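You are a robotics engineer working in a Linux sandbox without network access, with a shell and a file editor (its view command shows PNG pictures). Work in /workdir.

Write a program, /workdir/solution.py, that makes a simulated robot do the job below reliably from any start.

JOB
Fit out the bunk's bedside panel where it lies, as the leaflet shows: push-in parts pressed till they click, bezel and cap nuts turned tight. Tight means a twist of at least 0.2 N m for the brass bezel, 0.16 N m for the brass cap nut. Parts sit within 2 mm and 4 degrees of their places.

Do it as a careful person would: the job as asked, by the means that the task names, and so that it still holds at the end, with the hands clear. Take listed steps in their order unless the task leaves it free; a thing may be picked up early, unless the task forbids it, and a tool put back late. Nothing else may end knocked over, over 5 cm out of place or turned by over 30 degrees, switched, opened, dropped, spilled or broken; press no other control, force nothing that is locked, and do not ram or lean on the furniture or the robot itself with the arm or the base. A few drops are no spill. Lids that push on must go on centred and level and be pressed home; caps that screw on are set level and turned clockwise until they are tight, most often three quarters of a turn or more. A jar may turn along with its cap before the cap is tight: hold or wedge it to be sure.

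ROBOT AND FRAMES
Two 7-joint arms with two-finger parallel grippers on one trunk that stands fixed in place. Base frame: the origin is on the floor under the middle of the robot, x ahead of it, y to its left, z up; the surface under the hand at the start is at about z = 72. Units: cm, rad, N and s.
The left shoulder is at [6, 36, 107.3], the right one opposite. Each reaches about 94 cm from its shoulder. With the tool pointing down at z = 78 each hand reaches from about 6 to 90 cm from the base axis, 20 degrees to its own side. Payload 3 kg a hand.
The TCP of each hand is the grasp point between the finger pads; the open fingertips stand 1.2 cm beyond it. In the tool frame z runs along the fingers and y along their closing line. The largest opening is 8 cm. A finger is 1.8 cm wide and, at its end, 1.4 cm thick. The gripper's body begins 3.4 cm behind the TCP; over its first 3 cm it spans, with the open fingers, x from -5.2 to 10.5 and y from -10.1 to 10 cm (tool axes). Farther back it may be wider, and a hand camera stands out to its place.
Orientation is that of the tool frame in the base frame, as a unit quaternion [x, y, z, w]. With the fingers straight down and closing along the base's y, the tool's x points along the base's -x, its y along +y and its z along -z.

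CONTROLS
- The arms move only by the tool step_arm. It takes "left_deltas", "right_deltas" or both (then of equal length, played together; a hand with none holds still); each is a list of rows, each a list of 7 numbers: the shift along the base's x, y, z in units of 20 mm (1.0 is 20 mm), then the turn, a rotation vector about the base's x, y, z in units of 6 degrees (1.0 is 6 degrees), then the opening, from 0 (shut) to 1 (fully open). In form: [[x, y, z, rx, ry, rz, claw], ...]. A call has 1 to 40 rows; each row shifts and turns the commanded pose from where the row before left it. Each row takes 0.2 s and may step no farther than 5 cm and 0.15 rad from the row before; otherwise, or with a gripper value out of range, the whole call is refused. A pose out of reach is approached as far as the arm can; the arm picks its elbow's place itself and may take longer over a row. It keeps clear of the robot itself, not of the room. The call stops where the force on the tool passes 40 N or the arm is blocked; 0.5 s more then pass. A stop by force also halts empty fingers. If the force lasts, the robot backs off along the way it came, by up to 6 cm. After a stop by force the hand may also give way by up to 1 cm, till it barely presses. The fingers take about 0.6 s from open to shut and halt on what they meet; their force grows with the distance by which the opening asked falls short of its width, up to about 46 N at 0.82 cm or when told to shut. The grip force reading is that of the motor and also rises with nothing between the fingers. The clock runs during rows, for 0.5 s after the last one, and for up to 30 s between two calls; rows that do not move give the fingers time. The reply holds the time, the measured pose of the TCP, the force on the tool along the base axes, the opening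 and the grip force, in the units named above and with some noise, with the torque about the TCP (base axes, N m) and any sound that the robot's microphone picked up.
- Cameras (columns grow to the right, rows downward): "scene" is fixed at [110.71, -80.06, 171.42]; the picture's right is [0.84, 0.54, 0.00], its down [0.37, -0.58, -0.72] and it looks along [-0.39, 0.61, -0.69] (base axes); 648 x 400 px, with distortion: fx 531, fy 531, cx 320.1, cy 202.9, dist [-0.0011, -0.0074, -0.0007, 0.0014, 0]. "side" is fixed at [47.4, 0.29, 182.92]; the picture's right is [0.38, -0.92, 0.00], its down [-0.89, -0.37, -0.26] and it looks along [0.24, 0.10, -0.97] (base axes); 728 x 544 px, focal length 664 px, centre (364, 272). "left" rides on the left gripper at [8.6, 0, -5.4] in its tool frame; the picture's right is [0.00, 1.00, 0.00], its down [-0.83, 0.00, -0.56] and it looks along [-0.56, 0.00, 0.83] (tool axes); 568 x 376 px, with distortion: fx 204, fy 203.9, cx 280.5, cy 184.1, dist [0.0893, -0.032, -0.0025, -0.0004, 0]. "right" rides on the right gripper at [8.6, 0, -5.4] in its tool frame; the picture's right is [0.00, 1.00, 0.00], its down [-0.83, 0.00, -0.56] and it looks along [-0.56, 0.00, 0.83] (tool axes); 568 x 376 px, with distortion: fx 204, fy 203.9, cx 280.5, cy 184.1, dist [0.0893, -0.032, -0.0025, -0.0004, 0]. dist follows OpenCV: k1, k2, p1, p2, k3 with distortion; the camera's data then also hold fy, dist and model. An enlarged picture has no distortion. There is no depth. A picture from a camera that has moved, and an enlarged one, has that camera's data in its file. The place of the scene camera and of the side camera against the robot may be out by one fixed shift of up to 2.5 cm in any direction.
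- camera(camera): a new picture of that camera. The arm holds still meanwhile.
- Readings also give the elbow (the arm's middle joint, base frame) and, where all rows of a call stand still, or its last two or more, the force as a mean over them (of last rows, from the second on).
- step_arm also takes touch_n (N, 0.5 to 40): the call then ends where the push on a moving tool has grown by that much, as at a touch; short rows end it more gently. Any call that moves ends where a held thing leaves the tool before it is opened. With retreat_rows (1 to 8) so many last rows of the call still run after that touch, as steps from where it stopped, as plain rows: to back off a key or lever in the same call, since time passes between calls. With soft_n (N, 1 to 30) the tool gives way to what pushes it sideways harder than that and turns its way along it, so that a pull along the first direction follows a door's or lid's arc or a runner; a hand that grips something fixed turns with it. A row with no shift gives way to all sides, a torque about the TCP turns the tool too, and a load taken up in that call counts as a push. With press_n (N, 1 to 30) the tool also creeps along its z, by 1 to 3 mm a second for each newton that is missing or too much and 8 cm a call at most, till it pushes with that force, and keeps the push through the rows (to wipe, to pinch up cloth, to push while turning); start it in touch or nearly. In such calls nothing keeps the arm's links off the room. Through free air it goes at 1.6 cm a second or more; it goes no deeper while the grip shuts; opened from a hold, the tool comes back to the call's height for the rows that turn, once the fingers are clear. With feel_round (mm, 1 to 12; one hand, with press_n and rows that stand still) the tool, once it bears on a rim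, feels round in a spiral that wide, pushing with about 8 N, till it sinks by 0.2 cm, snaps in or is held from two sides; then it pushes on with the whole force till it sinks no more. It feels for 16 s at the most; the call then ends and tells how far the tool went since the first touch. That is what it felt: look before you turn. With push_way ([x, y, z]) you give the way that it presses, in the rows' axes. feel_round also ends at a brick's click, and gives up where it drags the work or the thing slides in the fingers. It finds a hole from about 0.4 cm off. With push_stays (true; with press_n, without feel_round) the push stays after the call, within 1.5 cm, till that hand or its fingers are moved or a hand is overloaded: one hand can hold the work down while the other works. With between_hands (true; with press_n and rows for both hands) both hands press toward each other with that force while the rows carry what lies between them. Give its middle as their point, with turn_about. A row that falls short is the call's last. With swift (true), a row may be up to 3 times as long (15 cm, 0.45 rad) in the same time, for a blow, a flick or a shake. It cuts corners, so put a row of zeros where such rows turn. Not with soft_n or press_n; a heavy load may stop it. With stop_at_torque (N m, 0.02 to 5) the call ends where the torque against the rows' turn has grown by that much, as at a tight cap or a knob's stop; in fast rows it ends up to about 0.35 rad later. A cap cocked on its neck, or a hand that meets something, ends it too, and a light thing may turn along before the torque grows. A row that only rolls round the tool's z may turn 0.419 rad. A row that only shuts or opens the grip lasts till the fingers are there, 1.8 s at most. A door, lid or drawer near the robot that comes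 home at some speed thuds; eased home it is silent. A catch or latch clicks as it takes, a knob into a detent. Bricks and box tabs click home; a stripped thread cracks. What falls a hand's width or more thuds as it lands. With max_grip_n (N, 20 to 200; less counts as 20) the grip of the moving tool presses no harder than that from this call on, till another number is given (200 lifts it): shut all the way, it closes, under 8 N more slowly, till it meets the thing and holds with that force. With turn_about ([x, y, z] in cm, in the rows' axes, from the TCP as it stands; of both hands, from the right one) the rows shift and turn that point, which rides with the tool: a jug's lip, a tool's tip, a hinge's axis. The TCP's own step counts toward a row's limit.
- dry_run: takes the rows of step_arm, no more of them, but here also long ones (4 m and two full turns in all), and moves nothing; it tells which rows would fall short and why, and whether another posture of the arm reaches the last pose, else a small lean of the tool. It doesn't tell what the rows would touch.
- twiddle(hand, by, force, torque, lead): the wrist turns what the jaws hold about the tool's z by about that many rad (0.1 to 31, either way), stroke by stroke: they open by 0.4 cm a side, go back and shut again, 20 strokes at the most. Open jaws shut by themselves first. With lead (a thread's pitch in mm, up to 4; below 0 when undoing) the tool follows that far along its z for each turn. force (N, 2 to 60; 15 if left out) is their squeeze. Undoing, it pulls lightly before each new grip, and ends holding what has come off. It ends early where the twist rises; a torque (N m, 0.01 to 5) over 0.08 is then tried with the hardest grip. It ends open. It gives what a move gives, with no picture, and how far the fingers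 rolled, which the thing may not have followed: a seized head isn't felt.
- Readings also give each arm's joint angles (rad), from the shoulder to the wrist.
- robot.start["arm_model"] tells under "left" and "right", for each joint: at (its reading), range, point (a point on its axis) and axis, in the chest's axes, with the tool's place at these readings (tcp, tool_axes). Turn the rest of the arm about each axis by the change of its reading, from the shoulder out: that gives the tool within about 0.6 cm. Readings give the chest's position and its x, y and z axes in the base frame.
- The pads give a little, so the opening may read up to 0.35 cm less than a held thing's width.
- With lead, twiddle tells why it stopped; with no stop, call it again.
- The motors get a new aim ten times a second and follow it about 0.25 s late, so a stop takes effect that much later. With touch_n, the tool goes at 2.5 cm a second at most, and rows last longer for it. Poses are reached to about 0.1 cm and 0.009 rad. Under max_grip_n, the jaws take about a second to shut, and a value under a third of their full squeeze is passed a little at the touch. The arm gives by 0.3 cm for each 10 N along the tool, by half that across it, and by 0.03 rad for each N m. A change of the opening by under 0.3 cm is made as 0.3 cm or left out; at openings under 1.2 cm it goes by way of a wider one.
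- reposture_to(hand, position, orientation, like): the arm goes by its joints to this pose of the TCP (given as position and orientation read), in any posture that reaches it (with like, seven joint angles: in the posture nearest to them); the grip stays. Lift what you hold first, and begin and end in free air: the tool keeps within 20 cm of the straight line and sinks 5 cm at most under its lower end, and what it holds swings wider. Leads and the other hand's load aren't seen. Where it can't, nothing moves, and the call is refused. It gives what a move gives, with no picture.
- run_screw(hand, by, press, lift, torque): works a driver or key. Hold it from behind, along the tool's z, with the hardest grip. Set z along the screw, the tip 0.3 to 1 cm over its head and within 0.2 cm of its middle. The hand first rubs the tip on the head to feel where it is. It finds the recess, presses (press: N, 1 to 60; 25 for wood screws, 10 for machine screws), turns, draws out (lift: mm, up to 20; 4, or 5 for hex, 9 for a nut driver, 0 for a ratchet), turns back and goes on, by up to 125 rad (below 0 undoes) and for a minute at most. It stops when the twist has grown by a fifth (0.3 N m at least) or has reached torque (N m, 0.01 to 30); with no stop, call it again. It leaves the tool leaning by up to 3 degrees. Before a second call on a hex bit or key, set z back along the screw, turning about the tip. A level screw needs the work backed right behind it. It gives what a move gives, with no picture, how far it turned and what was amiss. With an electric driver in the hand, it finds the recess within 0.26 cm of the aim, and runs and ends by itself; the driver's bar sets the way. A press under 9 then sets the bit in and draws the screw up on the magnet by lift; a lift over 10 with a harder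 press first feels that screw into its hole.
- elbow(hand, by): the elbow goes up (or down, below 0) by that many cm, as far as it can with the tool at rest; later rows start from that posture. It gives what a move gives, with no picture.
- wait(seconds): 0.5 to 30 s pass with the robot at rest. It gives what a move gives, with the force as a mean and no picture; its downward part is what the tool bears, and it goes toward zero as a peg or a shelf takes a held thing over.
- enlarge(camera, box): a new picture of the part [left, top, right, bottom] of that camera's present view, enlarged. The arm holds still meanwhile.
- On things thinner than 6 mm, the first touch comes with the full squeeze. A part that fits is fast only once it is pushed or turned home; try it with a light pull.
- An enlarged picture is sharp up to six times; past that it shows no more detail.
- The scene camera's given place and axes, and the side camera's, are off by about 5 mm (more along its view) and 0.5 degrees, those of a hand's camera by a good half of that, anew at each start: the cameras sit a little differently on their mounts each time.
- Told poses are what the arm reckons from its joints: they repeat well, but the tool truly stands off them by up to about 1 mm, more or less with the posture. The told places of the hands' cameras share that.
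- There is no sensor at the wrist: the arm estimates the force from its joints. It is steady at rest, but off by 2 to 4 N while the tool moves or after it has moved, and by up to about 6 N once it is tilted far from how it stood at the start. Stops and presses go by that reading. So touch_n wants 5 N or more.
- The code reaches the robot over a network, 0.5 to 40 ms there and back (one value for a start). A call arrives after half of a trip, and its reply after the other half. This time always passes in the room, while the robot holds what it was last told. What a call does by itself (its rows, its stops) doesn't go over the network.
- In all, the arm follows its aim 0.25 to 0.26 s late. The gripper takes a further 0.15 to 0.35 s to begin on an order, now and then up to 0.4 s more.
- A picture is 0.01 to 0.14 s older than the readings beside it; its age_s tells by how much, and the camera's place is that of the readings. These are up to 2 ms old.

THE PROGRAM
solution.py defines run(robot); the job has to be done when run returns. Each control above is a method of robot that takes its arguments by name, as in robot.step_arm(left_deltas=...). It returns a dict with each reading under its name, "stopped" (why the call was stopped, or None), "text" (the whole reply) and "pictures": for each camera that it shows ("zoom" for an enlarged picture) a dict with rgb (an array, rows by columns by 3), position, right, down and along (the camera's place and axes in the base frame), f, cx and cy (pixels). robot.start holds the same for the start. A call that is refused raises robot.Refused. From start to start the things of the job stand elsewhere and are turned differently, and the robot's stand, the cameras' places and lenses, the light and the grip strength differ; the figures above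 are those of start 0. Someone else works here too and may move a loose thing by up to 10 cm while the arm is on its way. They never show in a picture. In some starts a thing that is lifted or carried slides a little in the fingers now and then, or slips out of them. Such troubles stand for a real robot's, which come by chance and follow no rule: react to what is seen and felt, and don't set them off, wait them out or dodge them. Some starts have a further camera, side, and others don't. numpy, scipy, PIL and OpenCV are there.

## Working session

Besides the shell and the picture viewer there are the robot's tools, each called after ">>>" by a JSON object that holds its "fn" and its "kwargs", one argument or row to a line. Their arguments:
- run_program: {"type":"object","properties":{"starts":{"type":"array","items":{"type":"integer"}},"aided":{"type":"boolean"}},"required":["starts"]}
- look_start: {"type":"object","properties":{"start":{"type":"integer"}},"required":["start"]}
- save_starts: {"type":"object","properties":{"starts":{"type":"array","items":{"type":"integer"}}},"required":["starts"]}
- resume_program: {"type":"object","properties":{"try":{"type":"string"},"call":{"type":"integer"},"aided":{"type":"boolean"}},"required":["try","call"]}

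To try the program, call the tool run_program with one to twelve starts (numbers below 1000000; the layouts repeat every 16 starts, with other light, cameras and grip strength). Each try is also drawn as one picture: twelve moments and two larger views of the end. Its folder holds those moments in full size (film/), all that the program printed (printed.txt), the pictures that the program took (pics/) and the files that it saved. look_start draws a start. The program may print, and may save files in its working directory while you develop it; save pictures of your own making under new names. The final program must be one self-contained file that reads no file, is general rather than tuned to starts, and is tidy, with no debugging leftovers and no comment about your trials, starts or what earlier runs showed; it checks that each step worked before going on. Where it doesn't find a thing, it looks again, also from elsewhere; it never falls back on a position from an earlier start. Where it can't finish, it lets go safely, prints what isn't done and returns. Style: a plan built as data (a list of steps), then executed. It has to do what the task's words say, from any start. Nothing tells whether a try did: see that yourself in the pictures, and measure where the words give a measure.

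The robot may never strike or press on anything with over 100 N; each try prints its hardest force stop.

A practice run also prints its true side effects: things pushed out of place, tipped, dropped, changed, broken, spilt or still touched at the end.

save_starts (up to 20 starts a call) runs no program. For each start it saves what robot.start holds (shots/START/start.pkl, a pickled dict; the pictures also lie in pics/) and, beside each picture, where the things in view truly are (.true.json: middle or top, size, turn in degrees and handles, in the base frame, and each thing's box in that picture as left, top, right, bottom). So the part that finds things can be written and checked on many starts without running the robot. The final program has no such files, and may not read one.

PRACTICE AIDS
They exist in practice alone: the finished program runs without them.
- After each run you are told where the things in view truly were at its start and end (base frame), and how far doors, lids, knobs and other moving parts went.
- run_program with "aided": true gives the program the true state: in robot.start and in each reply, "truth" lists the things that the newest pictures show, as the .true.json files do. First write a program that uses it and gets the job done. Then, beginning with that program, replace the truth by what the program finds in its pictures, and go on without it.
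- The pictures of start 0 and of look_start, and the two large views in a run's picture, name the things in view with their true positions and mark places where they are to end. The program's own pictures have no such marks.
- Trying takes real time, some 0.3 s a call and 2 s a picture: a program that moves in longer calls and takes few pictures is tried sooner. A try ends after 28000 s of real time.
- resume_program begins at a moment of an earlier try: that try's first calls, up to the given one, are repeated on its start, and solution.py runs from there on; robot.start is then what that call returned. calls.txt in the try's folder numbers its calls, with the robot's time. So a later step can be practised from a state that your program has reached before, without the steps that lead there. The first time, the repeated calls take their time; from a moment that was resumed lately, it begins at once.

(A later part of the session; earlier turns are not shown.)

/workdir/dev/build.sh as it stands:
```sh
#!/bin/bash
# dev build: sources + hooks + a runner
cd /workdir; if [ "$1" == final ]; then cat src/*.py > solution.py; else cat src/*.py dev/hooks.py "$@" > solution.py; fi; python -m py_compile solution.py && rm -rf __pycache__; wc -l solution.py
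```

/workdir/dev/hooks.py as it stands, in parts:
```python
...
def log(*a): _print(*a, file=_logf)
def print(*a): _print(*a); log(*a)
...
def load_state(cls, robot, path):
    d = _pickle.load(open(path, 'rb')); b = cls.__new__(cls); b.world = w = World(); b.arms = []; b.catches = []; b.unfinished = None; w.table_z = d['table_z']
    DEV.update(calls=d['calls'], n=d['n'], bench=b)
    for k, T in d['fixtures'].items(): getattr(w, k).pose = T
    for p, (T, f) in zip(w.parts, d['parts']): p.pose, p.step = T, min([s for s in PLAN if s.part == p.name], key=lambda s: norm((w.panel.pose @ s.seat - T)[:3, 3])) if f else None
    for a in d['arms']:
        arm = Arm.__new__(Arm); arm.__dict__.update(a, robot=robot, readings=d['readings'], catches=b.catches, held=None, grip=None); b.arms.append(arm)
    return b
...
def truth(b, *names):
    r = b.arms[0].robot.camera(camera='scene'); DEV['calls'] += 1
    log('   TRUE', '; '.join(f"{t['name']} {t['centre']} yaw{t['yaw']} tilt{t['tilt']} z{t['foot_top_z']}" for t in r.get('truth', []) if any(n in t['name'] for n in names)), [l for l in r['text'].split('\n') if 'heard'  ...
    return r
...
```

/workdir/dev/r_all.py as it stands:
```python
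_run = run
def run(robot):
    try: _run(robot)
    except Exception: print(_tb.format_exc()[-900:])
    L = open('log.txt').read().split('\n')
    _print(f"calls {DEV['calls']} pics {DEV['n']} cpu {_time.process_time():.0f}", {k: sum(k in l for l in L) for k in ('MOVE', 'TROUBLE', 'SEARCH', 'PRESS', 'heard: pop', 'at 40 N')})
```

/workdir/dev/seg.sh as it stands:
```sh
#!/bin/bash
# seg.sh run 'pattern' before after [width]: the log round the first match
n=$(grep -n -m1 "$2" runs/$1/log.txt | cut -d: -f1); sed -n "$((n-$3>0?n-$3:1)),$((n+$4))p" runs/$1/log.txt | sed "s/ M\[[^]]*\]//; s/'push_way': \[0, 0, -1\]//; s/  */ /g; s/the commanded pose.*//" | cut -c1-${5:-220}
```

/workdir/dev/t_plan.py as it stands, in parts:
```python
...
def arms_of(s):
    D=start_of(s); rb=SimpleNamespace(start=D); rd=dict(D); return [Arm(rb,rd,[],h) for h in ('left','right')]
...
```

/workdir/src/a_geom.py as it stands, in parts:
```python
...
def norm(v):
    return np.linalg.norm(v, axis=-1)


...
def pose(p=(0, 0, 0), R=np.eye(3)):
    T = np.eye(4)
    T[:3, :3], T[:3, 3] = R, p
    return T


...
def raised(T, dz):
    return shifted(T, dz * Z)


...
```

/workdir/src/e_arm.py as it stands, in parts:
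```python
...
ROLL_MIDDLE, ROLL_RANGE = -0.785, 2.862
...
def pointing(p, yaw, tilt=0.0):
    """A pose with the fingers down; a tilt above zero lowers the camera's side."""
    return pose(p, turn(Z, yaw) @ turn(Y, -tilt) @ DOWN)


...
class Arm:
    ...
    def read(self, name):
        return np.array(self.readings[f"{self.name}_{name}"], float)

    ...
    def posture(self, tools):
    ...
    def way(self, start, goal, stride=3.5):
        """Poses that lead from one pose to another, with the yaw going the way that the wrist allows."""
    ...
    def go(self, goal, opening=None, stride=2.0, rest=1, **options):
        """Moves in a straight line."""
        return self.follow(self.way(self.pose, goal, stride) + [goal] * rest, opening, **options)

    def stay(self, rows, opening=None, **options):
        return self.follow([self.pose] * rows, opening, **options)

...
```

```bash
cd /workdir; tail -18 runs/026_start29/log.txt | sed "s/ M\[[^]]*\]//; s/  */ /g" | cut -c1-190
```

```text
 #498 952s l step5 {'touch_n': 10} -> [83.48 30.99 75.78] y-89.8 t-0.2 r0.2 w1.96 F[ 0.3 -1. 2.3] 
 #499 954s l step4 -> [83.46 31. 75.77] y-89.8 t0.2 r0.4 w1.01 F[-0.4 -1. 1.7] 
 #500 954s l step2 -> [83.46 31. 78.28] y-89.8 t0.1 r0.2 w0.94 F[-0.7 0. 0.3] 
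 TRUE ledge board [83.4, 28.6, 75.6] yaw-90.0 tilt4 z[72.4, 78.8] 
 #502 956s l step4 -> [83.39 31. 86.09] y-89.8 t0.1 r0.2 w0.94 F[-0.1 -1.1 0. ] 
 TRUE ledge board [83.4, 28.6, 83.4] yaw-90.0 tilt4 z[80.2, 86.7] 
 #504 957s l step2 -> [80.08 26.54 86.03] y-89.8 t0.1 r0.2 w0.94 F[ 0.1 -0.4 0.4] 
 TRUE ledge board [80.1, 24.2, 83.4] yaw-90.0 tilt4 z[80.1, 86.6] 
 #506 958s l step2 -> [76.69 21.98 86.17] y-90.1 t-0.2 r0.1 w0.94 F[-0.2 -0.8 0.2] 
 TRUE ledge board [76.6, 19.7, 83.5] yaw-90.0 tilt5 z[80.2, 86.8] 
 #508 959s l step2 -> [73.28 17.62 86.04] y-90.2 t0.2 r0.3 w0.94 F[ 1. 0. -0.4] 
 TRUE ledge board [73.2, 15.2, 83.4] yaw-90.0 tilt4 z[80.2, 86.6] 
 #510 960s l step2 -> [69.94 13.05 86.04] y-89.7 t-0.2 r0.0 w0.94 F[ 0.1 -0.5 -0.8] 
 TRUE ledge board [69.9, 10.7, 83.4] yaw-90.0 tilt4 z[80.1, 86.6] 
 #512 960s l step2 -> [67.21 8.79 86.48] y-90.6 t-0.4 r1.4 w1.05 F[13.4 6.1 1.6] 
 TRUE ledge board [67.5, 6.5, 83.7] yaw-91.0 tilt11 z[80.3, 87.1] 
 #514 962s l step2 -> [62.67 3.83 85.75] y-89.4 t0.7 r-1.4 w0.88 F[-0.4 -0.3 0.4] 
 TRUE ledge board [62.2, 2.6, 81.2] yaw-90.0 tilt26 z[75.1, 87.4] 
```

```bash
cd /workdir; for r in runs/023_start{2,3,4,6,11,12,14} runs/025_start{16,17,21,31}; do echo -n "${r:9} "; grep -A30 "^MOVE ledge board.*SEAT" $r/log.txt | head -30 | grep "^MOVE\|step4  ->\|step2  ->\|fit \['ledge board'\]\|entered" | sed "s/.*ledge board . \(g\[[^]]*\]\).*/\1/; s/.*#[0-9]* .* \(w[0-9.]*\) .*/\1/; s/.*shift/ /; s/ len.*//; s/room.*//" | tr -s ' ' | awk 'NR==1||NR>5' | head -9 | tr '\n' ' '; echo; done | cut -c1-330
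```

```text
start2 g[-2.5 0. 3.5] w0.99 w0.99 w0.99 w0.99  [-0.04 0.01 -0.01] turn[0. 0.18 0.01] q0.81  [-0.08 0.01 0.02] turn[0.05 1.13 0.03] q0.87 w0.99  [ 0.01 -0. -0. ] turn[-0.07 0.06 0.03] q0.84 
start3 
start4 g[-2.5 0. 3.5] w1.00 w1.00 w1.00 w1.00  [ 0.02 -0.02 -0.01] turn[-0.21 0.1 0.19] q0.41  [-0.02 -0.07 0.13] turn[-0.44 1.2 -0.06] q0.82 w1.00  [ 0.04 -0.04 -0.02] turn[-0.16 -0.13 0.11] q0.72 
start6 g[-2.5 0. 3.5] w1.01 w1.01 w1.01 w1.01  [-0. 0.04 0.02] turn[ 0.11 0.04 -0.06] q0.84  [-0.05 0.03 0.1 ] turn[0.11 1.03 0.01] q0.91 w1.01  [-0.04 0. 0.01] turn[-0.09 0.05 0. ] q0.81 
start11 g[-2.5 0. 3.5] w1.01 w1.01 w1.01 w1.01  [-0.01 0.05 0.03] turn[ 0.25 -0.04 -0.04] q0.74  [-0.05 0.05 0.05] turn[0.19 0.38 0.06] q0.80 w1.01  [-0.03 -0.02 -0. ] turn[-0.15 0.19 0.03] q0.85 
start12 g[-2.5 -0. 3.5] w2.02 w1.00 w1.00 w1.00 w1.00  [ 0.05 -0. -0.02] turn[-0.04 0.15 0.12] q0.42  [-0.08 0.08 0.05] turn[0.46 0.13 0.09] q0.75 w1.00 
start14 g[-2.5 -0. 3.5] w1.97 w1.00 w1.00 w1.00 w1.00  [0.01 0.03 0.03] turn[ 0.13 -0.04 0.04] q0.72  [-0.1 0.03 0.02] turn[ 0.15 -0.36 0.1 ] q0.81 w1.00 
start16 g[-2.5 0. 3.5] w2.04 w1.01 w1.01 w1.01 w1.01  [-0.02 -0.02 -0.01] turn[-0.14 -0.03 -0.1 ] q0.79  [-0.07 -0.01 0.08] turn[-0.12 1.09 -0.27] q0.83 w1.01 
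start17 g[ 2.5 -0. 3.5]  [ 0.02 -0. 0. ] turn[0.02 0.01 0.05] q0.90 w1.98 w0.99 w0.99 w0.99 w0.99  [-0.06 0.01 -0.01] turn[0.26 0.19 0.07] q0.68  [ 0.05 0.01 -0.05] turn[-0.03 1.29 -0.04] q0.75 
start21 g[-2.5 0. 3.5] w1.96 w1.00 w1.00 w1.00 w1.00  [-0.03 0.02 0.01] turn[ 0.08 -0.03 -0.05] q0.74  [-0.06 0.01 0.03] turn[ 0.16 0.38 -0.07] q0.80 w1.00 
start31 g[-2.5 -0. 3.5] w1.98 w0.99 w0.99 w0.99 w0.99  [-0.01 0.03 -0.01] turn[0.14 0.25 0.14] q0.78  [-0.06 0.03 0.03] turn[0.26 0.8 0.1 ] q0.85 w0.99 
```

```bash
cd /workdir; dev/seg.sh 025_start19 'does not sit' 10 22 190 | sed "s/the force on the tool passed its limit//; s/(the readings.*//"
```

```text
 #465 865s l step2 -> [75.46 18.58 82.42] y179.9 t0.3 r0.1 w2.84 F[ 1.8 -0.4 0.5] 
 #466 867s l step7 {'touch_n': 10} -> [75.45 18.49 78.3 ] y179.9 t-0.2 r-0.0 w2.84 F[1. 2.5 1.7] 
 #467 869s l step4 -> [75.45 18.49 78.29] y179.9 t-0.2 r-0.0 w1.74 F[0.9 2.3 1.5] 
 #468 870s l step2 -> [75.48 18.41 80.89] y179.9 t-0.2 r-0.0 w1.74 F[ 1.8 0.6 -0.2] 
 #469 871s l step4 -> [75.44 18.45 87.72] y179.9 t-0.2 r-0.0 w1.74 F[ 0.9 0.6 -0.3] 
 #470 874s l step13 -> [ 64.89 -13.45 87.85] y180.0 t-0.1 r-0.1 w1.74 F[ 0.7 0.6 -0.9] 
 #471 876s l step3 -> [ 64.85 -13.51 83.48] y180.0 t-0.1 r-0.1 w1.74 F[ 2.2 2.1 -1.7] 
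 #472 v137 l zoom1.8 
 fit ['right ledge bracket'] views[137] shift[0.03 0.09 0.03] turn[ 0.16 -0.48 0.47] q0.29 len1163 
 fit ['right ledge bracket'] views[137] shift[0.44 0.03 0.6 ] turn[ 0.06 -24.63 0.26] q0.34 len1020 
TROUBLE in enter : the right ledge bracket does not sit in the fingers as it should
RECOVER
 #473 877s l step3 -> [ 64.84 -13.51 83.49] y180.0 t-0.1 r-0.1 w1.74 F[ 2.1 2. -1.6] 
 #474 878s l step2 -> [ 64.84 -13.51 85.46] y180.0 t-0.1 r-0.1 w1.74 F[ 2. -0.8 0.8] 
 #475 880s l step2 -> [ 64.88 -13.47 87.84] y-179.9 t-0.1 r-0.1 w1.71 F[1.6 2.2 0. ] 
 #476 883s l step13 -> [75.43 18.55 87.82] y-179.5 t0.3 r-0.0 w1.71 F[0.8 0.8 1.3] 
 #477 884s l step4 -> [75.46 18.44 80.74] y179.9 t0.0 r-0.1 w1.74 F[1.3 0.7 0.4] stopped in row 4 (left hand):  at 40 N 
TROUBLE in recover : the left arm was stopped: stopped in row 4 (left hand):  at 40 N 
RECOVER
 #478 885s l step3 -> [75.46 18.45 80.77] y179.9 t0.0 r-0.1 w1.74 F[ 1.6 0.8 -1.1] 
 #479 887s l step2 -> [75.45 18.44 82.8 ] y179.9 t0.0 r-0.1 w1.74 F[ 0.1 -0.8 0.6] 
 #480 888s l step2 -> [75.5 18.48 82.13] y179.9 t0.0 r-0.1 w1.74 F[2.7 1.1 1. ] 
 #481 889s l step2 -> [75.39 18.47 80.52] y-180.0 t-0.1 r0.1 w1.74 F[-3.9 0. 13.3] 
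 #482 890s l step2 -> [75.38 18.44 80.3 ] y180.0 t0.1 r0.1 w1.74 F[-14. 1.2 25. ] 
TROUBLE in recover : the left arm fell short of a pose
RECOVER
 #483 891s l step3 -> [75.35 18.44 80.27] y180.0 t0.1 r0.1 w1.74 F[-14.7 1.2 24.8] 
 #484 893s l step2 -> [75.48 18.58 81.01] y180.0 t0.2 r0.1 w1.74 F[ 1.1 -0.8 0.7] 
 #485 894s l step2 -> [75.35 18.43 82.32] y180.0 t0.2 r0.1 w1.74 F[1.4 0.1 0.2] 
 #486 895s l step2 -> [75.47 18.45 82.19] y180.0 t0.2 r0.1 w1.74 F[ 1.3 -0.1 -0.8] 
 #487 896s l step2 -> [75.34 18.51 80.17] y-180.0 t-0.1 r0.0 w1.74 F[-5.1 0.6 10.4] 
 #488 897s l step2 -> [75.47 18.53 79.72] y-179.7 t-0.3 r0.1 w1.74 F[-11.6 2.6 25.7] 
 #489 898s l step2 -> [75.46 18.54 79.45] y-179.9 t0.1 r-0.2 w1.74 F[-3.1 -1.7 5.8] stopped in row 2 (left hand):  at 40 N 
```

```bash
cd /workdir/dev; python show.py 025_start19 137 025_start31:51 025_start31:52 025_start31:53 2>&1 | tail -2; cd ..; dev/seg.sh 025_start31 'TROUBLE' 0 22 190 | grep -v "step"; cat dev/show.py | head -30
```

```text
TROUBLE in enter : the right arm was stopped: stopped in row 6 (right hand): the held thing left the tool; 
RECOVER
FORGET rocker insert [77.17 -4.87 80. ]
 #160 v070 r zoom1.0 
 #161 v071 r zoom5.6 
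 identify white 9 at[72.94 -8.04 75.18]: rocker insert [72.54 -7.77 76.75] up[-0. 0. 1.] x102 z24 score20.2 cover0.94 q0.79 sight0.98 good=True 3.5s
MOVE rocker insert r g[ 0. -0. 3.3] w1.60 | [72.55 -7.77 78.49] y12.3 t-0.1 r-0.0 -> SEAT [77.52 -4.49 77.23] y-180.0 t-0.0 r0.0 cost 5.6
 #163 v072 r zoom5.9 
 fit ['rocker insert'] views[72] shift[-0.01 0.01 -0. ] turn[-0.02 -0. -0. ] q0.86 len1396 
 fit ['rocker insert'] views[72] shift[-0.04 -0.01 -0.03] turn[ 0.03 -0.08 -0.02] q0.72 len1398 
 doubts [-2.87]
 #166 v073 r zoom4.7 
 fit ['rocker insert'] views[73] shift[-0. -0.03 0.01] turn[ 0.04 -0.08 -0.03] q0.81 len1535 
 fit ['rocker insert'] views[73] shift[-0.03 -0.01 -0.06] turn[ 0.02 -0.07 -0.02] q0.68 len1395 
 doubts [-6.17]
"""python show.py run cols n n n ... : saved views with the believed world drawn in"""
from lib import *
ims=[]
for a in sys.argv[3:]:
    run,n=(a.split(':') if ':' in a else (sys.argv[1],a)); raw=n.endswith('r'); n=int(n.rstrip('r'))
    v,w=load_view(run,n); ims.append(overlay(v,[] if raw else w.bodies()))
sheet(ims,'/tmp/a.png',int(sys.argv[2]))
```

View /workdir/runs/025_start19/v137.png

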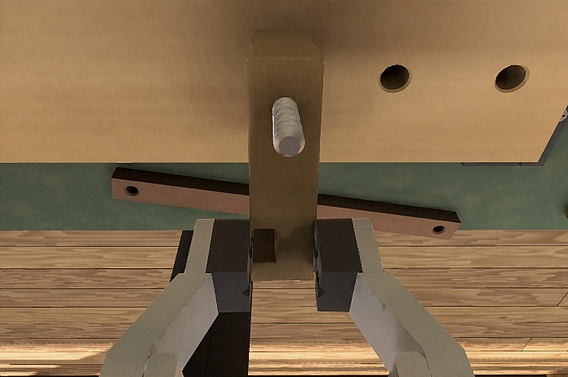

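```bash
cd /workdir; cat > dev/slides.py <<'E'
import sys,re,glob,numpy as np
for f in sorted(sum((glob.glob(f'/workdir/runs/{r}_start*/log.txt') for r in sys.argv[1:]),[])):
    L=open(f).read().split('\n'); out=[]; mv=0
    for i,l in enumerate(L[:-3]):
        mv+=l.startswith('MOVE')
        if 'zoom' in l and 'fit [' in L[i+1] and 'fit [' in L[i+2] and L[i+1].split('shift')[0]==L[i+2].split('shift')[0] and not any(k in L[i+3]+L[i+4] for k in ('doubts','seated')):
            g=lambda l:(np.array(re.search(r'shift\[(.*?)\]',l)[1].split(),float),np.array(re.search(r'turn\[(.*?)\]',l)[1].split(),float),float(re.search(r' q(\S+)',l)[1]))
            a,b=g(L[i+1]),g(L[i+2]); c=b if b[2]>a[2]+0.12 else a
            if np.linalg.norm(c[0])>0.25 or abs(c[1][1])>4 or c[2]<0.45: out.append(f"m{mv} {L[i+1].split(chr(39))[1][-8:]} {l.split()[1]} d{c[0][0]:.1f},{c[0][2]:.1f} r{c[1][1]:.0f} q{c[2]}")
    print(f.split('/')[3][4:],'; '.join(out))
E
python dev/slides.py 023 025
```

```text
start1 m0 panel v008 d0.2,-0.1 r-0 q0.91
start11 m23 peg v153 d0.3,-0.0 r2 q0.45; m25 peg v162 d0.3,-0.2 r-3 q0.53; m25 peg v164 d0.2,-0.0 r3 q0.53
start12 m0 panel v008 d0.1,0.0 r0 q0.94; m0 panel v012 d0.2,-0.1 r0 q0.92; m22 book bar v148 d0.7,-0.0 r-0 q0.87
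start14 m0 panel v008 d0.3,0.1 r-0 q0.94; m23 ge board v155 d-0.2,-0.5 r-2 q0.81
start2 m0 panel v008 d0.3,0.0 r-0 q0.92; m0 panel v012 d0.3,-0.1 r0 q0.95
start3 
start4 
start5 
start6 
start7 
start8 m0 panel v008 d0.0,-0.1 r0 q0.94; m13 ch cover v111 d-0.1,0.6 r-0 q0.84; m18  bracket v134 d0.0,0.6 r-1 q0.9
start9 m0 panel v008 d0.3,0.0 r-0 q0.93; m0 panel v012 d0.2,0.1 r-0 q0.9; m8 r insert v092 d-0.0,0.6 r-1 q0.64
start16 m0 panel v008 d-0.3,0.0 r-0 q0.92; m0 panel v012 d-0.3,-0.0 r-0 q0.94; m8 g insert v079 d0.2,0.2 r2 q0.91
start17 m0 panel v008 d0.3,-0.1 r0 q0.9; m23 book bar v154 d-0.1,0.1 r5 q0.82
start19 m0 panel v008 d0.1,0.0 r0 q0.94; m0 panel v012 d0.1,-0.0 r-0 q0.93; m1 ng frame v063 d0.1,0.4 r-1 q0.87; m18  bracket v137 d0.0,0.0 r-0 q0.29
start21 m0 panel v008 d-0.0,-0.1 r0 q0.93; m0 panel v012 d0.0,-0.0 r-0 q0.93; m17 book bar v126 d-0.0,-0.0 r-0 q0.31; m19 ge board v137 d-0.2,-0.4 r-3 q0.81; m20 ge board v145 d-0.2,-0.4 r-2 q0.82; m21 ge board v153 d-0.2,-0.4 r4 q0.53; m21 ge board v154 d-0.1,-0.4 r-4 q0.83; m22 ge board v161 d-0.3,-0.4 r-3 q0.78; m23 ge board v169 d-0.1,-0.5 r4 q0.54; m23 ge board v170 d-0.1,-0.4 r-3 q0.87; m24 ge board v177 d-0.3,-0.2 r-3 q0.79; m25 ge board v185 d-0.2,-0.5 r4 q0.54; m25 ge board v186 d-0.1,-0.4 r-3 q0.83; m26 ge board v193 d-0.4,-0.6 r-2 q0.84; m27 ge board v201 d0.0,-0.5 r1 q0.62; m27 ge board v202 d0.0,-0.3 r-1 q0.77; m28 book bar v207 d-0.0,-0.0 r-0 q0.34; m28 book bar v208 d-0.1,-0.2 r-5 q0.4; m29 book bar v211 d-0.1,-0.1 r-8 q0.4; m30 book bar v214 d-0.2,0.0 r-7 q0.62; m31  cap nut v219 d0.1,-0.0 r11 q0.78
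start25 m0 panel v008 d-0.1,-0.1 r0 q0.92; m0 eg block v067 d-0.5,0.0 r-0 q0.64; m3 r insert v080 d-0.1,0.2 r6 q0.86; m6 g insert v090 d0.2,0.2 r-1 q0.85
start26 
start29 m0 panel v008 d0.3,-0.0 r0 q0.93; m0 panel v012 d0.4,-0.1 r-0 q0.92; m13 p module v110 d-0.0,0.5 r0 q0.87
start31 
```

```bash
cd /workdir; grep "^MOVE\|TROUBLE\|SEARCH\|STEP" runs/025_start25/log.txt | tail -38 | head -16 | sed 's/  */ /g' | cut -c1-170; dev/seg.sh 025_start25 'fell short' 7 0 170 | grep -v "zoom\| fit "; echo; grep "^MOVE\|TROUBLE\|STEP\|entered\|seated" runs/025_start21/log.txt | grep -A14 "STEP 12" | sed 's/  */ /g' | cut -c1-170
```

```text
=== STEP 0 mounting frame cpu73
MOVE mounting frame r g[0. 0. 4.05] w4.40 | [ 56.49 -35.04 75.96] y88.9 t0.0 r0.0 -> SEAT [ 77.52 -17.51 76.47] y89.9 t-0.0 r-0.0 cost 5.9
=== STEP 1 light can cpu78
MOVE light can l g[-0. 0. 4.1] w4.60 | [78.83 40.49 76. ] y-90.0 t0.0 r0.0 -> SEAT [77.04 1.99 76.77] y-75.1 t0.0 r0.0 cost 6.1
=== STEP 2 rocker insert cpu82
MOVE rocker insert r g[0.9 0. 2.3] w2.40 | [ 75.07 -60.24 73.62] y-17.8 t30.1 r-0.0 -> put [ 70.51 -25.4 77.37] y-90.1 t-60.0 r0.0 cost 12.7
MOVE rocker insert r g[0. 0. 3.3] w1.60 | [ 70.56 -24.5 78.37] y-0.1 t0.0 r-0.0 -> SEAT [ 77.52 -14.49 77.12] y-0.1 t0.0 r-0.0 cost 5.4
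=== STEP 3 charging insert cpu99
MOVE charging insert r g[ 0.97 -0. -0. ] w2.00 | [ 91.71 -36.97 73.89] y-144.1 t-45.0 r-0.0 -> put [ 57.98 -45.04 73.89] y89.9 t-45.0 r0.0 cost 18.8 ROUGH
MOVE charging insert r g[0.9 0. 1.8] w2.00 | [ 58.01 -46.77 73.82] y89.9 t30.0 r-0.0 -> put [ 63.01 -25.39 76.87] y-90.1 t-60.0 r0.0 cost 11.7
MOVE charging insert r g[0. 0. 3.3] w2.00 | [ 63.02 -24.48 78.37] y89.9 t-0.0 r-0.0 -> SEAT [ 77.52 -17.3 77.12] y89.9 t-0.0 r-0.0 cost 5.4
=== STEP 4 dimmer insert cpu130
MOVE dimmer insert r g[ 0.9 -0. 1.45] w2.36 | [ 83.86 -53.57 73.99] y141.9 t-15.0 r0.0 -> put [ 58.23 -46.05 74. ] y59.9 t-15.0 r-0.0 cost 16.8
MOVE dimmer insert r g[0.9 0. 2.3] w2.36 | [ 57.76 -46.77 74. ] y59.9 t30.0 r-0.0 -> put [ 70.51 -25.4 77.37] y-90.1 t-60.0 r0.0 cost 11.6
MOVE dimmer insert r g[0. 0. 3.3] w2.36 | [ 70.53 -24.51 78.37] y89.9 t-0.0 r-0.0 -> SEAT [ 77.51 -20.41 77.12] y89.9 t-0.0 r-0.0 cost 5.3
TROUBLE in sight : the dimmer insert is not where it was
 identify black 9 at[ 70.54 -23.36 75.07]: dimmer insert [ 69.86 -23.78 76.24] up[ 1. -0. -0.] x103 z180 score11.2 cover0.52 q0.46 sight0.99 good=True 2.4s
MOVE dimmer insert r g[0.9 0. 2.8] w2.36 | [ 69.01 -23.77 77.14] y-0.1 t30.0 r-0.1 -> put [ 70.51 -25.4 77.87] y-90.1 t-60.0 r0.0 cost 13.4
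 #328 608s r step39 -> [ 69.56 -24.1 87.33] y-90.2 t0.4 r19.9 w7.98 F[ 1.4 0.6 -1.9] right hand out of reach, approached as far as the arm can: row 26 (row 26: joint 7 at
 #329 608s r step40 -> [ 69.57 -24.01 87.36] y-90.2 t0.4 r19.8 w7.98 F[ 1.9 0.7 -0.3] right hand out of reach, approached as far as the arm can: row 1 (row 1: joint 7 at 
 #330 609s r step19 -> [ 69.57 -24.01 87.36] y-90.2 t0.5 r19.8 w7.98 F[ 2. 0.7 -0.4] right hand out of reach, approached as far as the arm can: row 1 (row 1: joint 7 at i
TROUBLE in carry : the right arm fell short of a pose

=== STEP 12 ledge board cpu165
MOVE book bar l g[3. 0. 1.6] w1.80 | [57.11 -5.45 73.51] y-95.8 t-0.0 r0.0 -> put [67.49 32.04 73.52] y-120.0 t0.0 r0.0 cost 11.5
MOVE ledge board l g[-2.5 0. 3.5] w1.00 | [83.37 25.88 75.82] y-89.9 t-0.0 r0.0 -> SEAT [63.24 -1.06 78.57] y-90.0 t0.0 r0.0 cost 5.2
 entered [-8.89 4.97 -0.07] tilt0.3 room True home [63.11 -1.04 78.58] y-90.0 t0.1 r0.0
 seated False [-8.87 4.85 -0.49] tilt1.9 []
 seated False [-8.87 4.82 -0.67] tilt3.3 []
 seated False [-8.87 4.79 -0.75] tilt4.0 []
 seated False [-8.87 4.76 -0.76] tilt4.3 []
MOVE ledge board r g[2.5 0. 2.5] w1.00 | [63.17 -6.1 76.98] y90.1 t-4.2 r0.9 -> SEAT [63.24 -6.06 77.57] y90.0 t-0.0 r-0.0 cost 5.1
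 entered [-8.86 5.06 -0.04] tilt0.1 room True home [63.08 -6.15 77.17] y90.1 t-2.9 r-0.0
 seated False [-8.84 5.14 -0.5 ] tilt2.3 []
 seated False [-8.84 5.2 -0.65] tilt3.2 []
 seated False [-8.84 5.23 -0.72] tilt3.8 []
 seated False [-8.84 5.26 -0.76] tilt4.1 []
MOVE ledge board l g[-2.5 0. 2.5] w1.00 | [63.21 -0.98 76.98] y-90.0 t-4.0 r-1.2 -> SEAT [63.24 -1.06 77.57] y-90.0 t0.0 r0.0 cost 5.1
```

```bash
cd /workdir; dev/seg.sh 025_start25 'TROUBLE in sight' 2 0 170; dev/seg.sh 025_start21 'seated False' 4 0 170; cd dev; n=$(grep -B2 -m1 "TROUBLE in sight" ../runs/025_start25/log.txt | grep -o "v[0-9][0-9][0-9]" | head -1 | tr -d v); python show.py 025_start25 2 $((10#$n)) 025_start21:133r
```

```text
 #283 v102 r zoom5.9 
 fit ['dimmer insert'] views[102] shift[0.14 0.63 0.01] turn[-0.03 0. 0.06] q0.31 len1417 
TROUBLE in sight : the dimmer insert is not where it was
 #489 v131 l zoom1.4 
 fit ['panel', 'mounting frame'] views[131] shift[-0.1 -0.01 -0. ] turn[-0. 0. -0.04] q0.90 len2450 
 fit ['ledge board'] views[131] shift[-0. 0. -0.02] turn[-0.61 -0.06 -0.13] q0.71 len681 
 fit ['ledge board'] views[131] shift[ 0.02 -0.11 -0.42] turn[-1.55 0.59 -0.03] q0.89 len669 
 seated False [-8.87 4.85 -0.49] tilt1.9 []
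```

View /tmp/a.png

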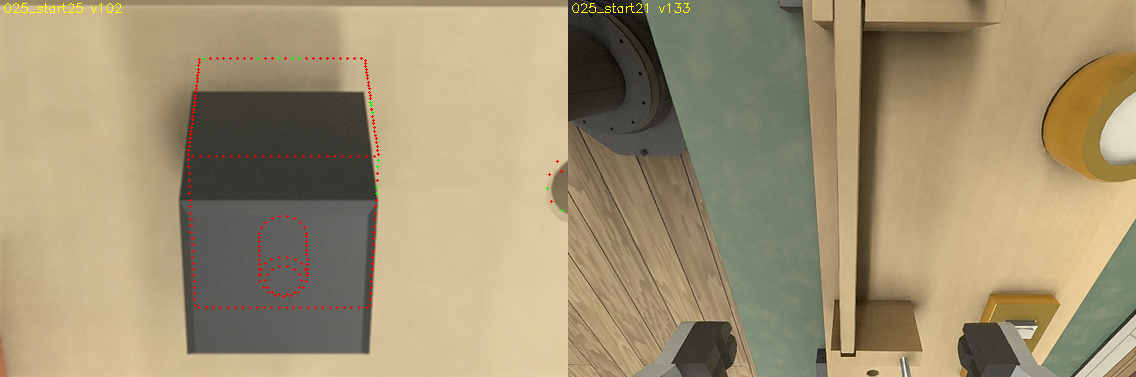

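```bash
cd /workdir; grep "dimmer insert\|identify black" runs/025_start25/log.txt | head -4 | cut -c1-200; cat > dev/r_tmp.py <<'E'
def run(robot):
    b = load_state(Assembly, robot, '/workdir/runs/025_start26/s4.state')
    arm = b.arms[1]; arm.readings.update(robot.start)
    arm.stay(4, 0.0, max_grip_n=20); truth(b, 'dimmer insert')
    arm.go(raised(arm.pose, 2.5), stride=3); truth(b, 'dimmer insert')
    arm.go(raised(arm.pose, 80.94 - arm.pose[2, 3]), stride=3); truth(b, 'dimmer insert')
    arm.go(pointing((62.99, -20.39, 80.9), 90, 45), stride=3); arm.stay(5); truth(b, 'dimmer insert')
    log(arm.readings['right_grasp_force'])
E
dev/build.sh dev/r_tmp.py dev/r_all.py
```

```text
      identify black 40 at[79.99 42.11 71.92]: light can [78.83 40.49 73.8 ] up[ 0. -0.  1.] x0 z95 score68.9 cover0.78 q0.86 sight1.00 good=True 2.1s
      identify black 16 at[ 84.93 -55.43  71.92]: dimmer insert [ 84.26 -53.88  73.09] up[ 1.  0. -0.] x23 z-38 score19.3 cover0.26 q0.76 sight0.99 good=True 1.9s
      identify black 9 at[ 75.16 -51.1   71.92]: dimmer knob [ 74.89 -50.25  72.7 ] up[ 0. -0.  1.] x0 z129 score13.4 cover0.57 q0.87 sight0.98 good=True 1.3s
   dimmer insert [ 84.26 -53.88  73.09] up[ 1.  0. -0.] x23 z-38
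2220 solution.py
```

>>> {"fn": "resume_program", "kwargs": {
  "try": "025_start26",
  "call": 259,
  "aided": true
}}

```text
start 26: the program ran to its end; ended at 496 s after 9 calls; force stops 0; side effects: none; picture: runs/027_start26/film.png
truly, at the start (base frame, cm): opal lens middle [55.6, 18.1, 72.6], turned -23.0 degrees; ledge board middle [83.4, 28.5, 74.9], turned -90.0 degrees; book bar middle [57.9, -6.8, 72.5], turned -91.0 degrees; light can middle [61.6, 28.5, 73.9], turned -26.0 degrees; lamp module middle [63.5, 19.7, 73.4], turned -92.0 degrees; brass bezel middle [74.9, 46.0, 73.5], turned 178.0 degrees; mounting frame middle [62.5, -56.4, 73.7], turned 35.0 degrees; rocker insert middle [74.1, -26.9, 72.8], turned 92.0 degrees; charging insert middle [55.8, -26.0, 73.0], turned 77.0 degrees; dimmer insert middle [88.9, -31.3, 73.2], turned 55.0 degrees; switch cover middle [63.3, -30.8, 72.6], turned -95.0 degrees; dimmer knob middle [78.6, -43.5, 72.8], turned -123.0 degrees; left ledge bracket middle [75.9, 33.5, 76.7], turned -90.0 degrees; brass cap nut middle [53.6, -50.5, 72.9], turned 4.0 degrees; right ledge bracket middle [75.9, 23.5, 76.7], turned -90.0 degrees; brass cap nut middle [77.5, -49.0, 72.9], turned -110.0 degrees
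truly, at the end (base frame, cm): opal lens middle [55.6, 18.1, 72.6], turned -23.0 degrees; ledge board middle [83.4, 28.5, 74.9], turned -90.0 degrees; book bar middle [57.9, -6.8, 72.5], turned -91.0 degrees; light can middle [76.9, 7.0, 74.6], turned 169.0 degrees; lamp module middle [63.5, 19.7, 73.4], turned -92.0 degrees; brass bezel middle [74.9, 46.0, 73.5], turned 178.0 degrees; mounting frame middle [77.4, -12.5, 74.2], turned -90.0 degrees; rocker insert middle [77.4, -9.5, 75.4], turned -90.0 degrees; charging insert middle [77.4, -12.3, 75.4], turned -90.0 degrees; dimmer insert middle [92.8, -31.7, 73.2], turned 45.0 degrees; switch cover middle [63.3, -30.8, 72.6], turned -95.0 degrees; dimmer knob middle [78.6, -43.5, 72.8], turned -123.0 degrees; left ledge bracket middle [75.9, 33.5, 76.7], turned -90.0 degrees; brass cap nut middle [53.6, -50.5, 72.9], turned 4.0 degrees; right ledge bracket middle [75.9, 23.5, 76.7], turned -90.0 degrees; brass cap nut middle [77.5, -49.0, 72.9], turned -110.0 degrees
calls 231 pics 82 cpu 1 {'MOVE': 0, 'TROUBLE': 0, 'SEARCH': 0, 'PRESS': 0, 'heard: pop': 0, 'at 40 N': 0}
```

```bash
cd /workdir; tail -12 runs/027_start26/log.txt | sed "s/ M\[[^]]*\]//; s/  */ /g" | cut -c1-190
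```

```text
 #223 490s r step4 {'max_grip_n': 20} -> [ 88.68 -31.6 74.11] y-124.7 t-45.0 r0.2 w2.38 F[-2.7 -1.7 2.8] 
 TRUE dimmer insert [88.9, -31.3, 73.2] yaw145.0 tilt90 z[72.0, 74.4] 
 #225 491s r step2 -> [ 88.68 -31.59 76.59] y-124.7 t-45.0 r0.2 w2.38 F[-3. -0.5 1. ] 
 TRUE dimmer insert [88.9, -31.3, 75.7] yaw140.0 tilt90 z[74.5, 76.8] 
 #227 492s r step3 -> [ 88.73 -31.59 80.89] y-124.5 t-45.0 r0.1 w2.38 F[-3.4 0.7 2.4] 
 TRUE dimmer insert [88.9, -31.3, 80.0] yaw138.0 tilt90 z[78.8, 81.1] 
 #229 495s r step32 -> [ 82.18 -28.82 80.9 ] y-70.4 t-28.7 r29.6 w1.25 F[-1.2 0.1 1.2] stopped in row 8 (right hand): the held thing left the tool; the commanded pose is now the measured one
 #230 496s r step5 -> [ 82.2 -28.84 80.87] y-70.4 t-28.7 r29.6 w0.00 F[-1.4 0.4 1.4] 
 TRUE dimmer insert [92.8, -31.7, 73.2] yaw45.0 tilt90 z[72.0, 74.4] 
28.3
```

```bash
cd /workdir; grep -n "^MOVE\|^   #.*step\|TROUBLE" runs/025_start25/log.txt | grep -B22 -m1 "fell short" | sed "s/ F\[.*M\[[^]]*\]//; s/  */ /g; s/hand out of reach, approached as far as the arm can//" | cut -d: -f2- | cut -c1-190 | grep -v "step[2345] " ; grep "STATE s0" runs/025_start19/log.txt
```

```text
MOVE dimmer insert r g[0.9 0. 2.3] w2.36 | [ 71.58 -23.74 77.14] y-179.9 t30.0 r0.1 -> put [ 70.51 -25.4 77.37] y-90.1 t-60.0 r0.0 cost 11.9
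 #309 563s r step16 -> [ 71.64 -23.8 84.1 ] y-179.6 t30.1 r0.1 w7.98 
TROUBLE in sight : the dimmer insert is not where it was
 #317 577s r step25 -> [ 70.9 -24.53 93.1 ] y10.1 t-15.0 r0.3 w7.98 
MOVE dimmer insert r g[0. 0. 3.3] w2.36 | [ 70.8 -24.5 78.36] y90.3 t0.2 r0.2 -> SEAT [ 77.51 -20.41 77.12] y89.9 t-0.0 r-0.0 cost 5.4
 #320 585s r step13 -> [ 70.75 -24.51 85.42] y90.2 t-0.1 r0.1 w7.98 
TROUBLE in sight : the dimmer insert is not where it was
MOVE dimmer insert r g[0.9 0. 2.8] w2.36 | [ 69.01 -23.77 77.14] y-0.1 t30.0 r-0.1 -> put [ 70.51 -25.4 77.87] y-90.1 t-60.0 r0.0 cost 13.4
 #328 608s r step39 -> [ 69.56 -24.1 87.33] y-90.2 t0.4 r19.9 w7.98 right : row 26 (row 26: joint 7 at its end (1 is at the shoulder); short by 0.2 cm and 0.087 rad)
 #329 608s r step40 -> [ 69.57 -24.01 87.36] y-90.2 t0.4 r19.8 w7.98 right : row 1 (row 1: joint 7 at its end (1 is at the shoulder); short by 0.1 cm and 0.14 rad)
 #330 609s r step19 -> [ 69.57 -24.01 87.36] y-90.2 t0.5 r19.8 w7.98 right : row 1 (row 1: joint 7 at its end (1 is at the shoulder); short by 0.1 cm and 0.14 rad)
TROUBLE in carry : the right arm fell short of a pose
STATE s0 after call 84
```

```bash
cd /workdir/dev; cat > t_x.py <<'E'
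from t_case import *
a=arms_of(9)[1]
for T in (pointing((70.75,-24.5,85.4),90.2,0),pointing((70.75,-24.5,93.4),90.2,0),pointing((69,-23.8,88),-0.1,30),pointing((69,-23.8,77),-0.1,30),pointing((69.56,-24.1,87.3),-90,0)):
    P=a.posture(T); print(np.round([P.slack,P.twist,P.bend,P.roll,P.roll+ROLL_MIDDLE],2))
print(len(a.way(pointing((70.75,-24.5,93.4),90.2,0),pointing((69,-23.8,88),-0.1,30))))
E
python t_x.py; cd ..; grep "^   #32[0-9]" runs/025_start25/log.txt | sed "s/ F\[.*//; s/  */ /g" | cut -c1-120; grep "^32[78]\|^ *32[78]" runs/025_start25/calls.txt | cut -c1-300
```

```text
[14.94  0.    0.75 -0.61 -1.4 ]
[14.55  0.    0.9  -0.61 -1.4 ]
[15.4  -0.16  0.26  2.86  2.08]
[10.45 -0.38  0.23 -2.58 -3.37]
[16.05  0.    0.76  2.54  1.76]
15
 #320 585s r step13 -> [ 70.75 -24.51 85.42] y90.2 t-0.1 r0.1 w7.98
 #321 v118 r zoom6.0 
 #322 586s r step3 -> [ 70.76 -24.5 85.44] y90.2 t-0.1 r0.1 w7.98
 #323 587s r step3 -> [ 70.76 -24.5 85.44] y90.2 t-0.1 r0.1 w7.98
 #324 588s r step3 -> [ 70.79 -24.51 93.42] y90.2 t-0.1 r0.1 w7.98
 #325 589s r step2 -> [ 70.79 -24.5 93.4 ] y90.2 t-0.1 r0.1 w7.98
 #326 v119 r zoom1.0 
 #327 v120 r zoom6.0 
 #328 608s r step39 -> [ 69.56 -24.1 87.33] y-90.2 t0.4 r19.9 w7.98
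 #329 608s r step40 -> [ 69.57 -24.01 87.36] y-90.2 t0.4 r19.8 w7.98
327 590.0 s enlarge
328 607.5 s step_arm
```

```bash
cd /workdir/dev; cat ed.py; sed -n 20,60p lib.py; python show.py 025_start21 2 126 025_start29:110
```

```text
def sub(f,a,b,n=1):
    s=open('/workdir/src/'+f).read(); assert s.count(a)>=1,(f,a); open('/workdir/src/'+f,'w').write(s.replace(a,b) if n==0 else s.replace(a,b,n))
def span(f,a,b,new):
    """replace from the start of a up to the start of b (or the end)"""
    s=open('/workdir/src/'+f).read(); i=s.index(a); j=len(s) if b is None else s.index(b,i+1); open('/workdir/src/'+f,'w').write(s[:i]+new+s[j:])
    for c in ('scene','side','left','right'):
        try: T=json.load(open(f'/workdir/shots/{s}/pics/000_{c}.true.json'))['things']
        except FileNotFoundError: continue
        for t in T:
            if not any(u['name']==t['name'] and u['centre']==t['centre'] for u in out): out.append(t)
    return out
def true_pose(t):
    k=KINDS[t['name']]; R=turn(Z,t['yaw'])@(turn(Y,-90) if t['tilt']>45 else np.eye(3))
    z=t['foot_top_z'][0]-(k.shape.hull@R.T)[:,2].min()
    return pose([*(np.array(t['centre'])-R@k.shape.middle)[:2],z],R)
def overlay(view,bodies,others=(),scale=1,text=''):
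    im=cv2.resize((255*(view.rgb/255.)**0.75).astype(np.uint8),None,fx=scale,fy=scale)
    for b in bodies:
        e=Edges(view,[b],[o for o in [*others,*bodies] if o is not b])
        if not len(e.points): continue
        uv,n,_=e.project(inv(view.camera)); off,cl=view.seek(uv,n,1.5)
        for u,o,c in zip(uv,off,cl): cv2.circle(im,tuple(np.round((u+.5)*scale-.5).astype(int)),1 if view.scale(b.middle)*scale>20 else 0,(0,255,0) if c>.3 and abs(o)<1.3 else (255,0,0),-1)
    cv2.putText(im,text or getattr(view,'name',''),(3,12),0,0.42,(255,255,0)); return im
def sheet(ims,out,cols=3):
    h,w=ims[0].shape[:2]; ims=[cv2.resize(i,(w,h)) for i in ims]; cols=min(cols,len(ims))
    while len(ims)%cols: ims.append(ims[0]*0)
    Image.fromarray(np.vstack([np.hstack(ims[i:i+cols]) for i in range(0,len(ims),cols)])).save(out)
def load_view(run,n,mount=None):
    """a saved view of a run, with the world as the program believed it then"""
    f=glob.glob(f'/workdir/runs/{run}*/v{n:03d}.pkl')[0]; d=pickle.load(open(f,'rb'))
    arm=SimpleNamespace(name=d['arm'],mount=d['mount'] if mount is None else mount,opening=d['opening'],told_offset=np.zeros(3),table_rgb=d['table_rgb'],grip=d['grip'])
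    cam=d['tool']@MOUNT
    v=View(dict(rgb=np.array(Image.open(f[:-4]+'.png').convert('RGB')),f=d['focal'],cx=d['centre'][0]+.5,cy=d['centre'][1],position=cam[:3,3],right=cam[:3,0],down=cam[:3,1],along=cam[:3,2]),arm)
    v.name=f"{run} v{n} {d['tag']}"; v.d=d; w=World(); w.table_z=d['table_z']
    for k,T in d['fixtures'].items(): getattr(w,k).pose=T
    for p,(T,fit) in zip(w.parts,d['parts']): p.pose,p.step=T,(PLAN[w.parts.index(p)] if fit else None)
    v.held=None if d['held'] is None else w.parts[d['held']]
    if v.held: v.held.pose=v.tool@d['grip']
    return v,w
```

View /tmp/a.png

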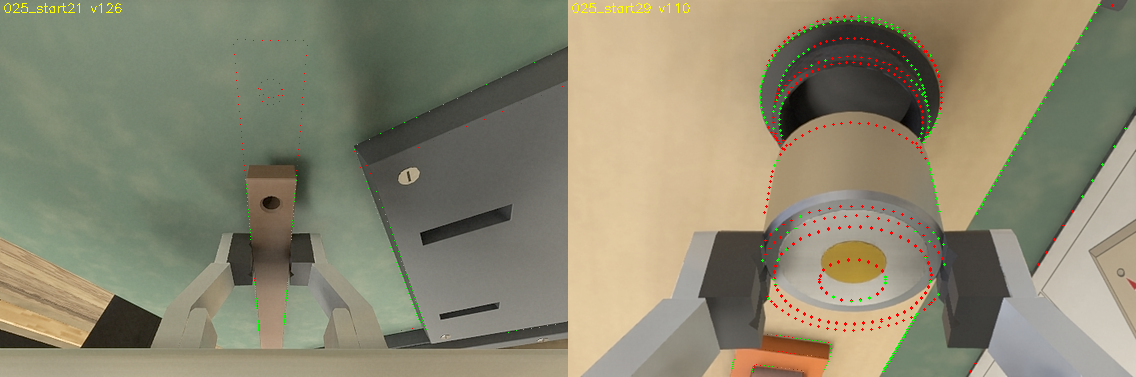

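```bash
cd /workdir; grep "book bar" runs/025_start21/log.txt | head -9 | sed 's/  */ /g' | cut -c1-200; echo; grep -h "^ *book bar" runs/02[35]_start*/log.txt | sed 's/ up.*x/ x/; s/z.*//; s/ *book bar//' | tr -s ' ' | tr '\n' ' '; python - <<'E'
import re,glob,collections,numpy as np
Q=collections.defaultdict(list)
for f in glob.glob('/workdir/runs/02[35]_start*/log.txt'):
    L=open(f).read().split('\n')
    for i,l in enumerate(L):
        if l.startswith('MOVE'):
            for x in L[i+1:i+12]:
                m=re.search(r"fit \['(.*?)'\].* q(\S+) len(\d+)",x)
                if m: 
                    if int(m[3])>150: Q[m[1]].append(float(m[2]))
                    break
print()
for k,v in Q.items(): print(k,len(v),np.sort(v)[:6],np.median(v))
E
```

```text
 identify brown 95 at[ 56.41 -11.39 71.92]: book bar [56.81 -8.44 72.41] up[ 0. -0. 1.] x84 z-120 score65.9 cover0.74 q0.60 sight0.87 good=True 1.2s
 book bar [56.81 -8.44 72.41] up[ 0. -0. 1.] x84 z-120
MOVE book bar l g[3. 0. 1.6] w1.80 | [57.11 -5.45 73.51] y-95.8 t-0.0 r0.0 -> put [67.49 32.04 73.52] y-120.0 t0.0 r0.0 cost 11.5
 fit ['book bar'] views[124] shift[-0.05 0.01 -0.01] turn[-0.01 -0. 0.02] q0.49 len877 
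 fit ['book bar'] views[125] shift[-0.02 0. -0.01] turn[-0.01 -0. -0.02] q0.38 len972 
 fit ['book bar'] views[126] shift[-0. 0.01 -0. ] turn[-0. -0.05 0.04] q0.31 len700 
 fit ['book bar'] views[126] shift[ 0. 0.01 -0.05] turn[-0.01 -0.98 -0.06] q0.32 len704 
=== STEP 13 book bar cpu212
MOVE book bar l g[3. 0. 1.6] w1.80 | [67.56 32.06 73.52] y-120.0 t0.0 r0.0 -> SEAT [67.24 -0.56 81.67] y-90.0 t0.0 r0.0 cost 5.3

 [55.54 16.16 72.48] x-84   [56.94 2.1 72.48] x-81   [56.84 7.98 72.47] x93   [57.25 1.64 72.55] x83   [55.3 -0.68 72.47] x90   [ 54.84 -14.39 72.44] x79   [56.12 3.03 72.56] x-94   [ 56.4 -11.87 72.53] x-96   [ 55.29 -11.01 72.44] x-86   [56.26 9.12 72.49] x88   [56.15 14.28 72.47] x84   [55.09 -6.67 72.49] x-102   [56.7 7.05 72.48] x81   [55.44 16.07 72.45] x96   [ 54.8 -14.41 72.49] x79   [56.81 -8.44 72.41] x84   [55.17 -6.41 72.42] x-102   [57.84 -6.91 72.47] x-91   [55.81 -7.36 72.45] x79   [56.12 -2.84 72.53] x98  
mounting frame 38 [0.7  0.71 0.73 0.73 0.73 0.73] 0.895
light can 22 [0.61 0.67 0.68 0.69 0.72 0.74] 0.8
rocker insert 43 [0.73 0.75 0.76 0.76 0.77 0.77] 0.84
charging insert 54 [0.49 0.77 0.82 0.84 0.84 0.86] 0.92
dimmer insert 52 [0.05 0.08 0.31 0.31 0.31 0.31] 0.89
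lamp module 17 [0.78 0.78 0.8  0.81 0.81 0.83] 0.83
switch cover 18 [0.73 0.73 0.75 0.77 0.77 0.79] 0.845
opal lens 32 [0.69 0.88 0.91 0.93 0.94 0.94] 0.955
dimmer knob 15 [0.57 0.67 0.67 0.72 0.73 0.73] 0.74
brass bezel 19 [0.78 0.82 0.82 0.86 0.86 0.87] 0.89
left ledge bracket 14 [0.72 0.74 0.79 0.79 0.8  0.81] 0.865
right ledge bracket 30 [0.68 0.72 0.73 0.75 0.76 0.79] 0.87
book bar 22 [0.48 0.49 0.51 0.53 0.75 0.78] 0.91
ledge board 23 [0.8  0.8  0.81 0.82 0.82 0.83] 0.9
brass cap nut 26 [0.73 0.74 0.75 0.75 0.76 0.76] 0.785
peg 56 [0.13 0.24 0.26 0.31 0.35 0.35] 0.73
```

```bash
cd /workdir; grep -n "^def \|^class \|^import\|^from" src/a_geom.py | cut -d: -f2- | tr '\n' ';' | cut -c1-1500; echo; sed -n '/^class Shape/,/def outline/p' src/a_geom.py; sed -n '/^class Body/,$p' src/a_geom.py
```

```text
import itertools;import re;from contextlib import suppress;from dataclasses import dataclass, field, replace;from functools import cache, cached_property;import cv2;import numpy as np;from scipy.spatial.transform import Rotation;def unit(v):;def norm(v):;def turn(axis, degrees):;def rotvec(R):;def pose(p=(0, 0, 0), R=np.eye(3)):;def placed(x=0.0, y=0.0, z=0.0, yaw=0.0):;def inv(T):;def apply(T, points):;def shifted(T, d):;def raised(T, dz):;def motion(twist):;def angle_between(a, b):;def heading(v):;def wrapped(degrees):;def grid(*axes):;def spread(low, high, step):;def fractions(length, spacing, least=1):;def along(a, b, spacing):;class Piece:;def box(sx, sy, z0, z1, at=(0, 0), foot=0.0, **kind):;def disc(r, z0, z1, at=(0, 0), top=None, **kind):;def lathe(*profile, **kind):;class Shape:;class Body:;def apart(a, b):;

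class Shape:
    """A rigid thing made of pieces that are added or cut away in their order."""

    def __init__(self, *pieces, spacing=0.2):
        self.pieces, self.spacing = pieces, spacing
        self.corners = np.vstack([p.corners(z) for p in pieces if not p.cut for z in (p.z0, p.z1)])
        self.low, self.high = self.corners.min(0), self.corners.max(0)
        self.middle = (self.low + self.high) / 2
        self.radius = norm(self.high - self.low) / 2

    @cached_property
    def creases(self):
        """Points on the shape's sharp edges, with their tangents."""
        edges = [e for p in self.pieces if p.creases for e in p.edges(self.spacing)]
        P, D = (np.vstack(part) for part in zip(*edges))
        u = unit(np.cross(D, [0.31, 0.53, 0.79]))
        t = np.linspace(0, 2 * np.pi, 36, endpoint=False)[:, None, None]
        filled = (self.distance(P + 0.02 * (np.cos(t) * u + np.sin(t) * np.cross(D, u))) < 0).mean(0)
        first = np.zeros(len(P), bool)
        first[np.unique(np.round(P, 3) + 0.0, axis=0, return_index=True)[1]] = True
        keep = first & (abs(filled - 0.5) > 0.1) & (abs(filled - 0.5) < 0.45)
        return P[keep], D[keep]

    @cached_property
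    def hull(self):
        """Points on the edges of the solid pieces."""
        return np.vstack([P for p in self.pieces if not p.cut for P, _ in p.edges(0.5)])

    def distance(self, P):
        """A signed distance to the surface, below zero inside."""
        d = np.full(P.shape[:-1], 1e3)
        for piece in self.pieces:
            d = np.maximum(d, -piece.distance(P)) if piece.cut else np.minimum(d, piece.distance(P))
        return d

    def outline(self, eye):
class Body:
    """A shape at a pose in the base frame; the pose is None while it is not known."""
    name: str
    shape: Shape
    colour: str
    pose: np.ndarray = None

    @property
    def middle(self):
        return apply(self.pose, self.shape.middle)

    def at(self, T):
        return Body(self.name, self.shape, self.colour, T)

    def cast(self, origin, ray):
        return self.shape.cast(apply(inv(self.pose), origin), ray @ self.pose[:3, :3])


def apart(a, b):
    """How far two bodies are from each other, seen from above."""
    here, there = (apply(body.pose, body.shape.hull[::3])[:, :2] for body in (a, b))
    return norm(here[:, None] - there).min()
```

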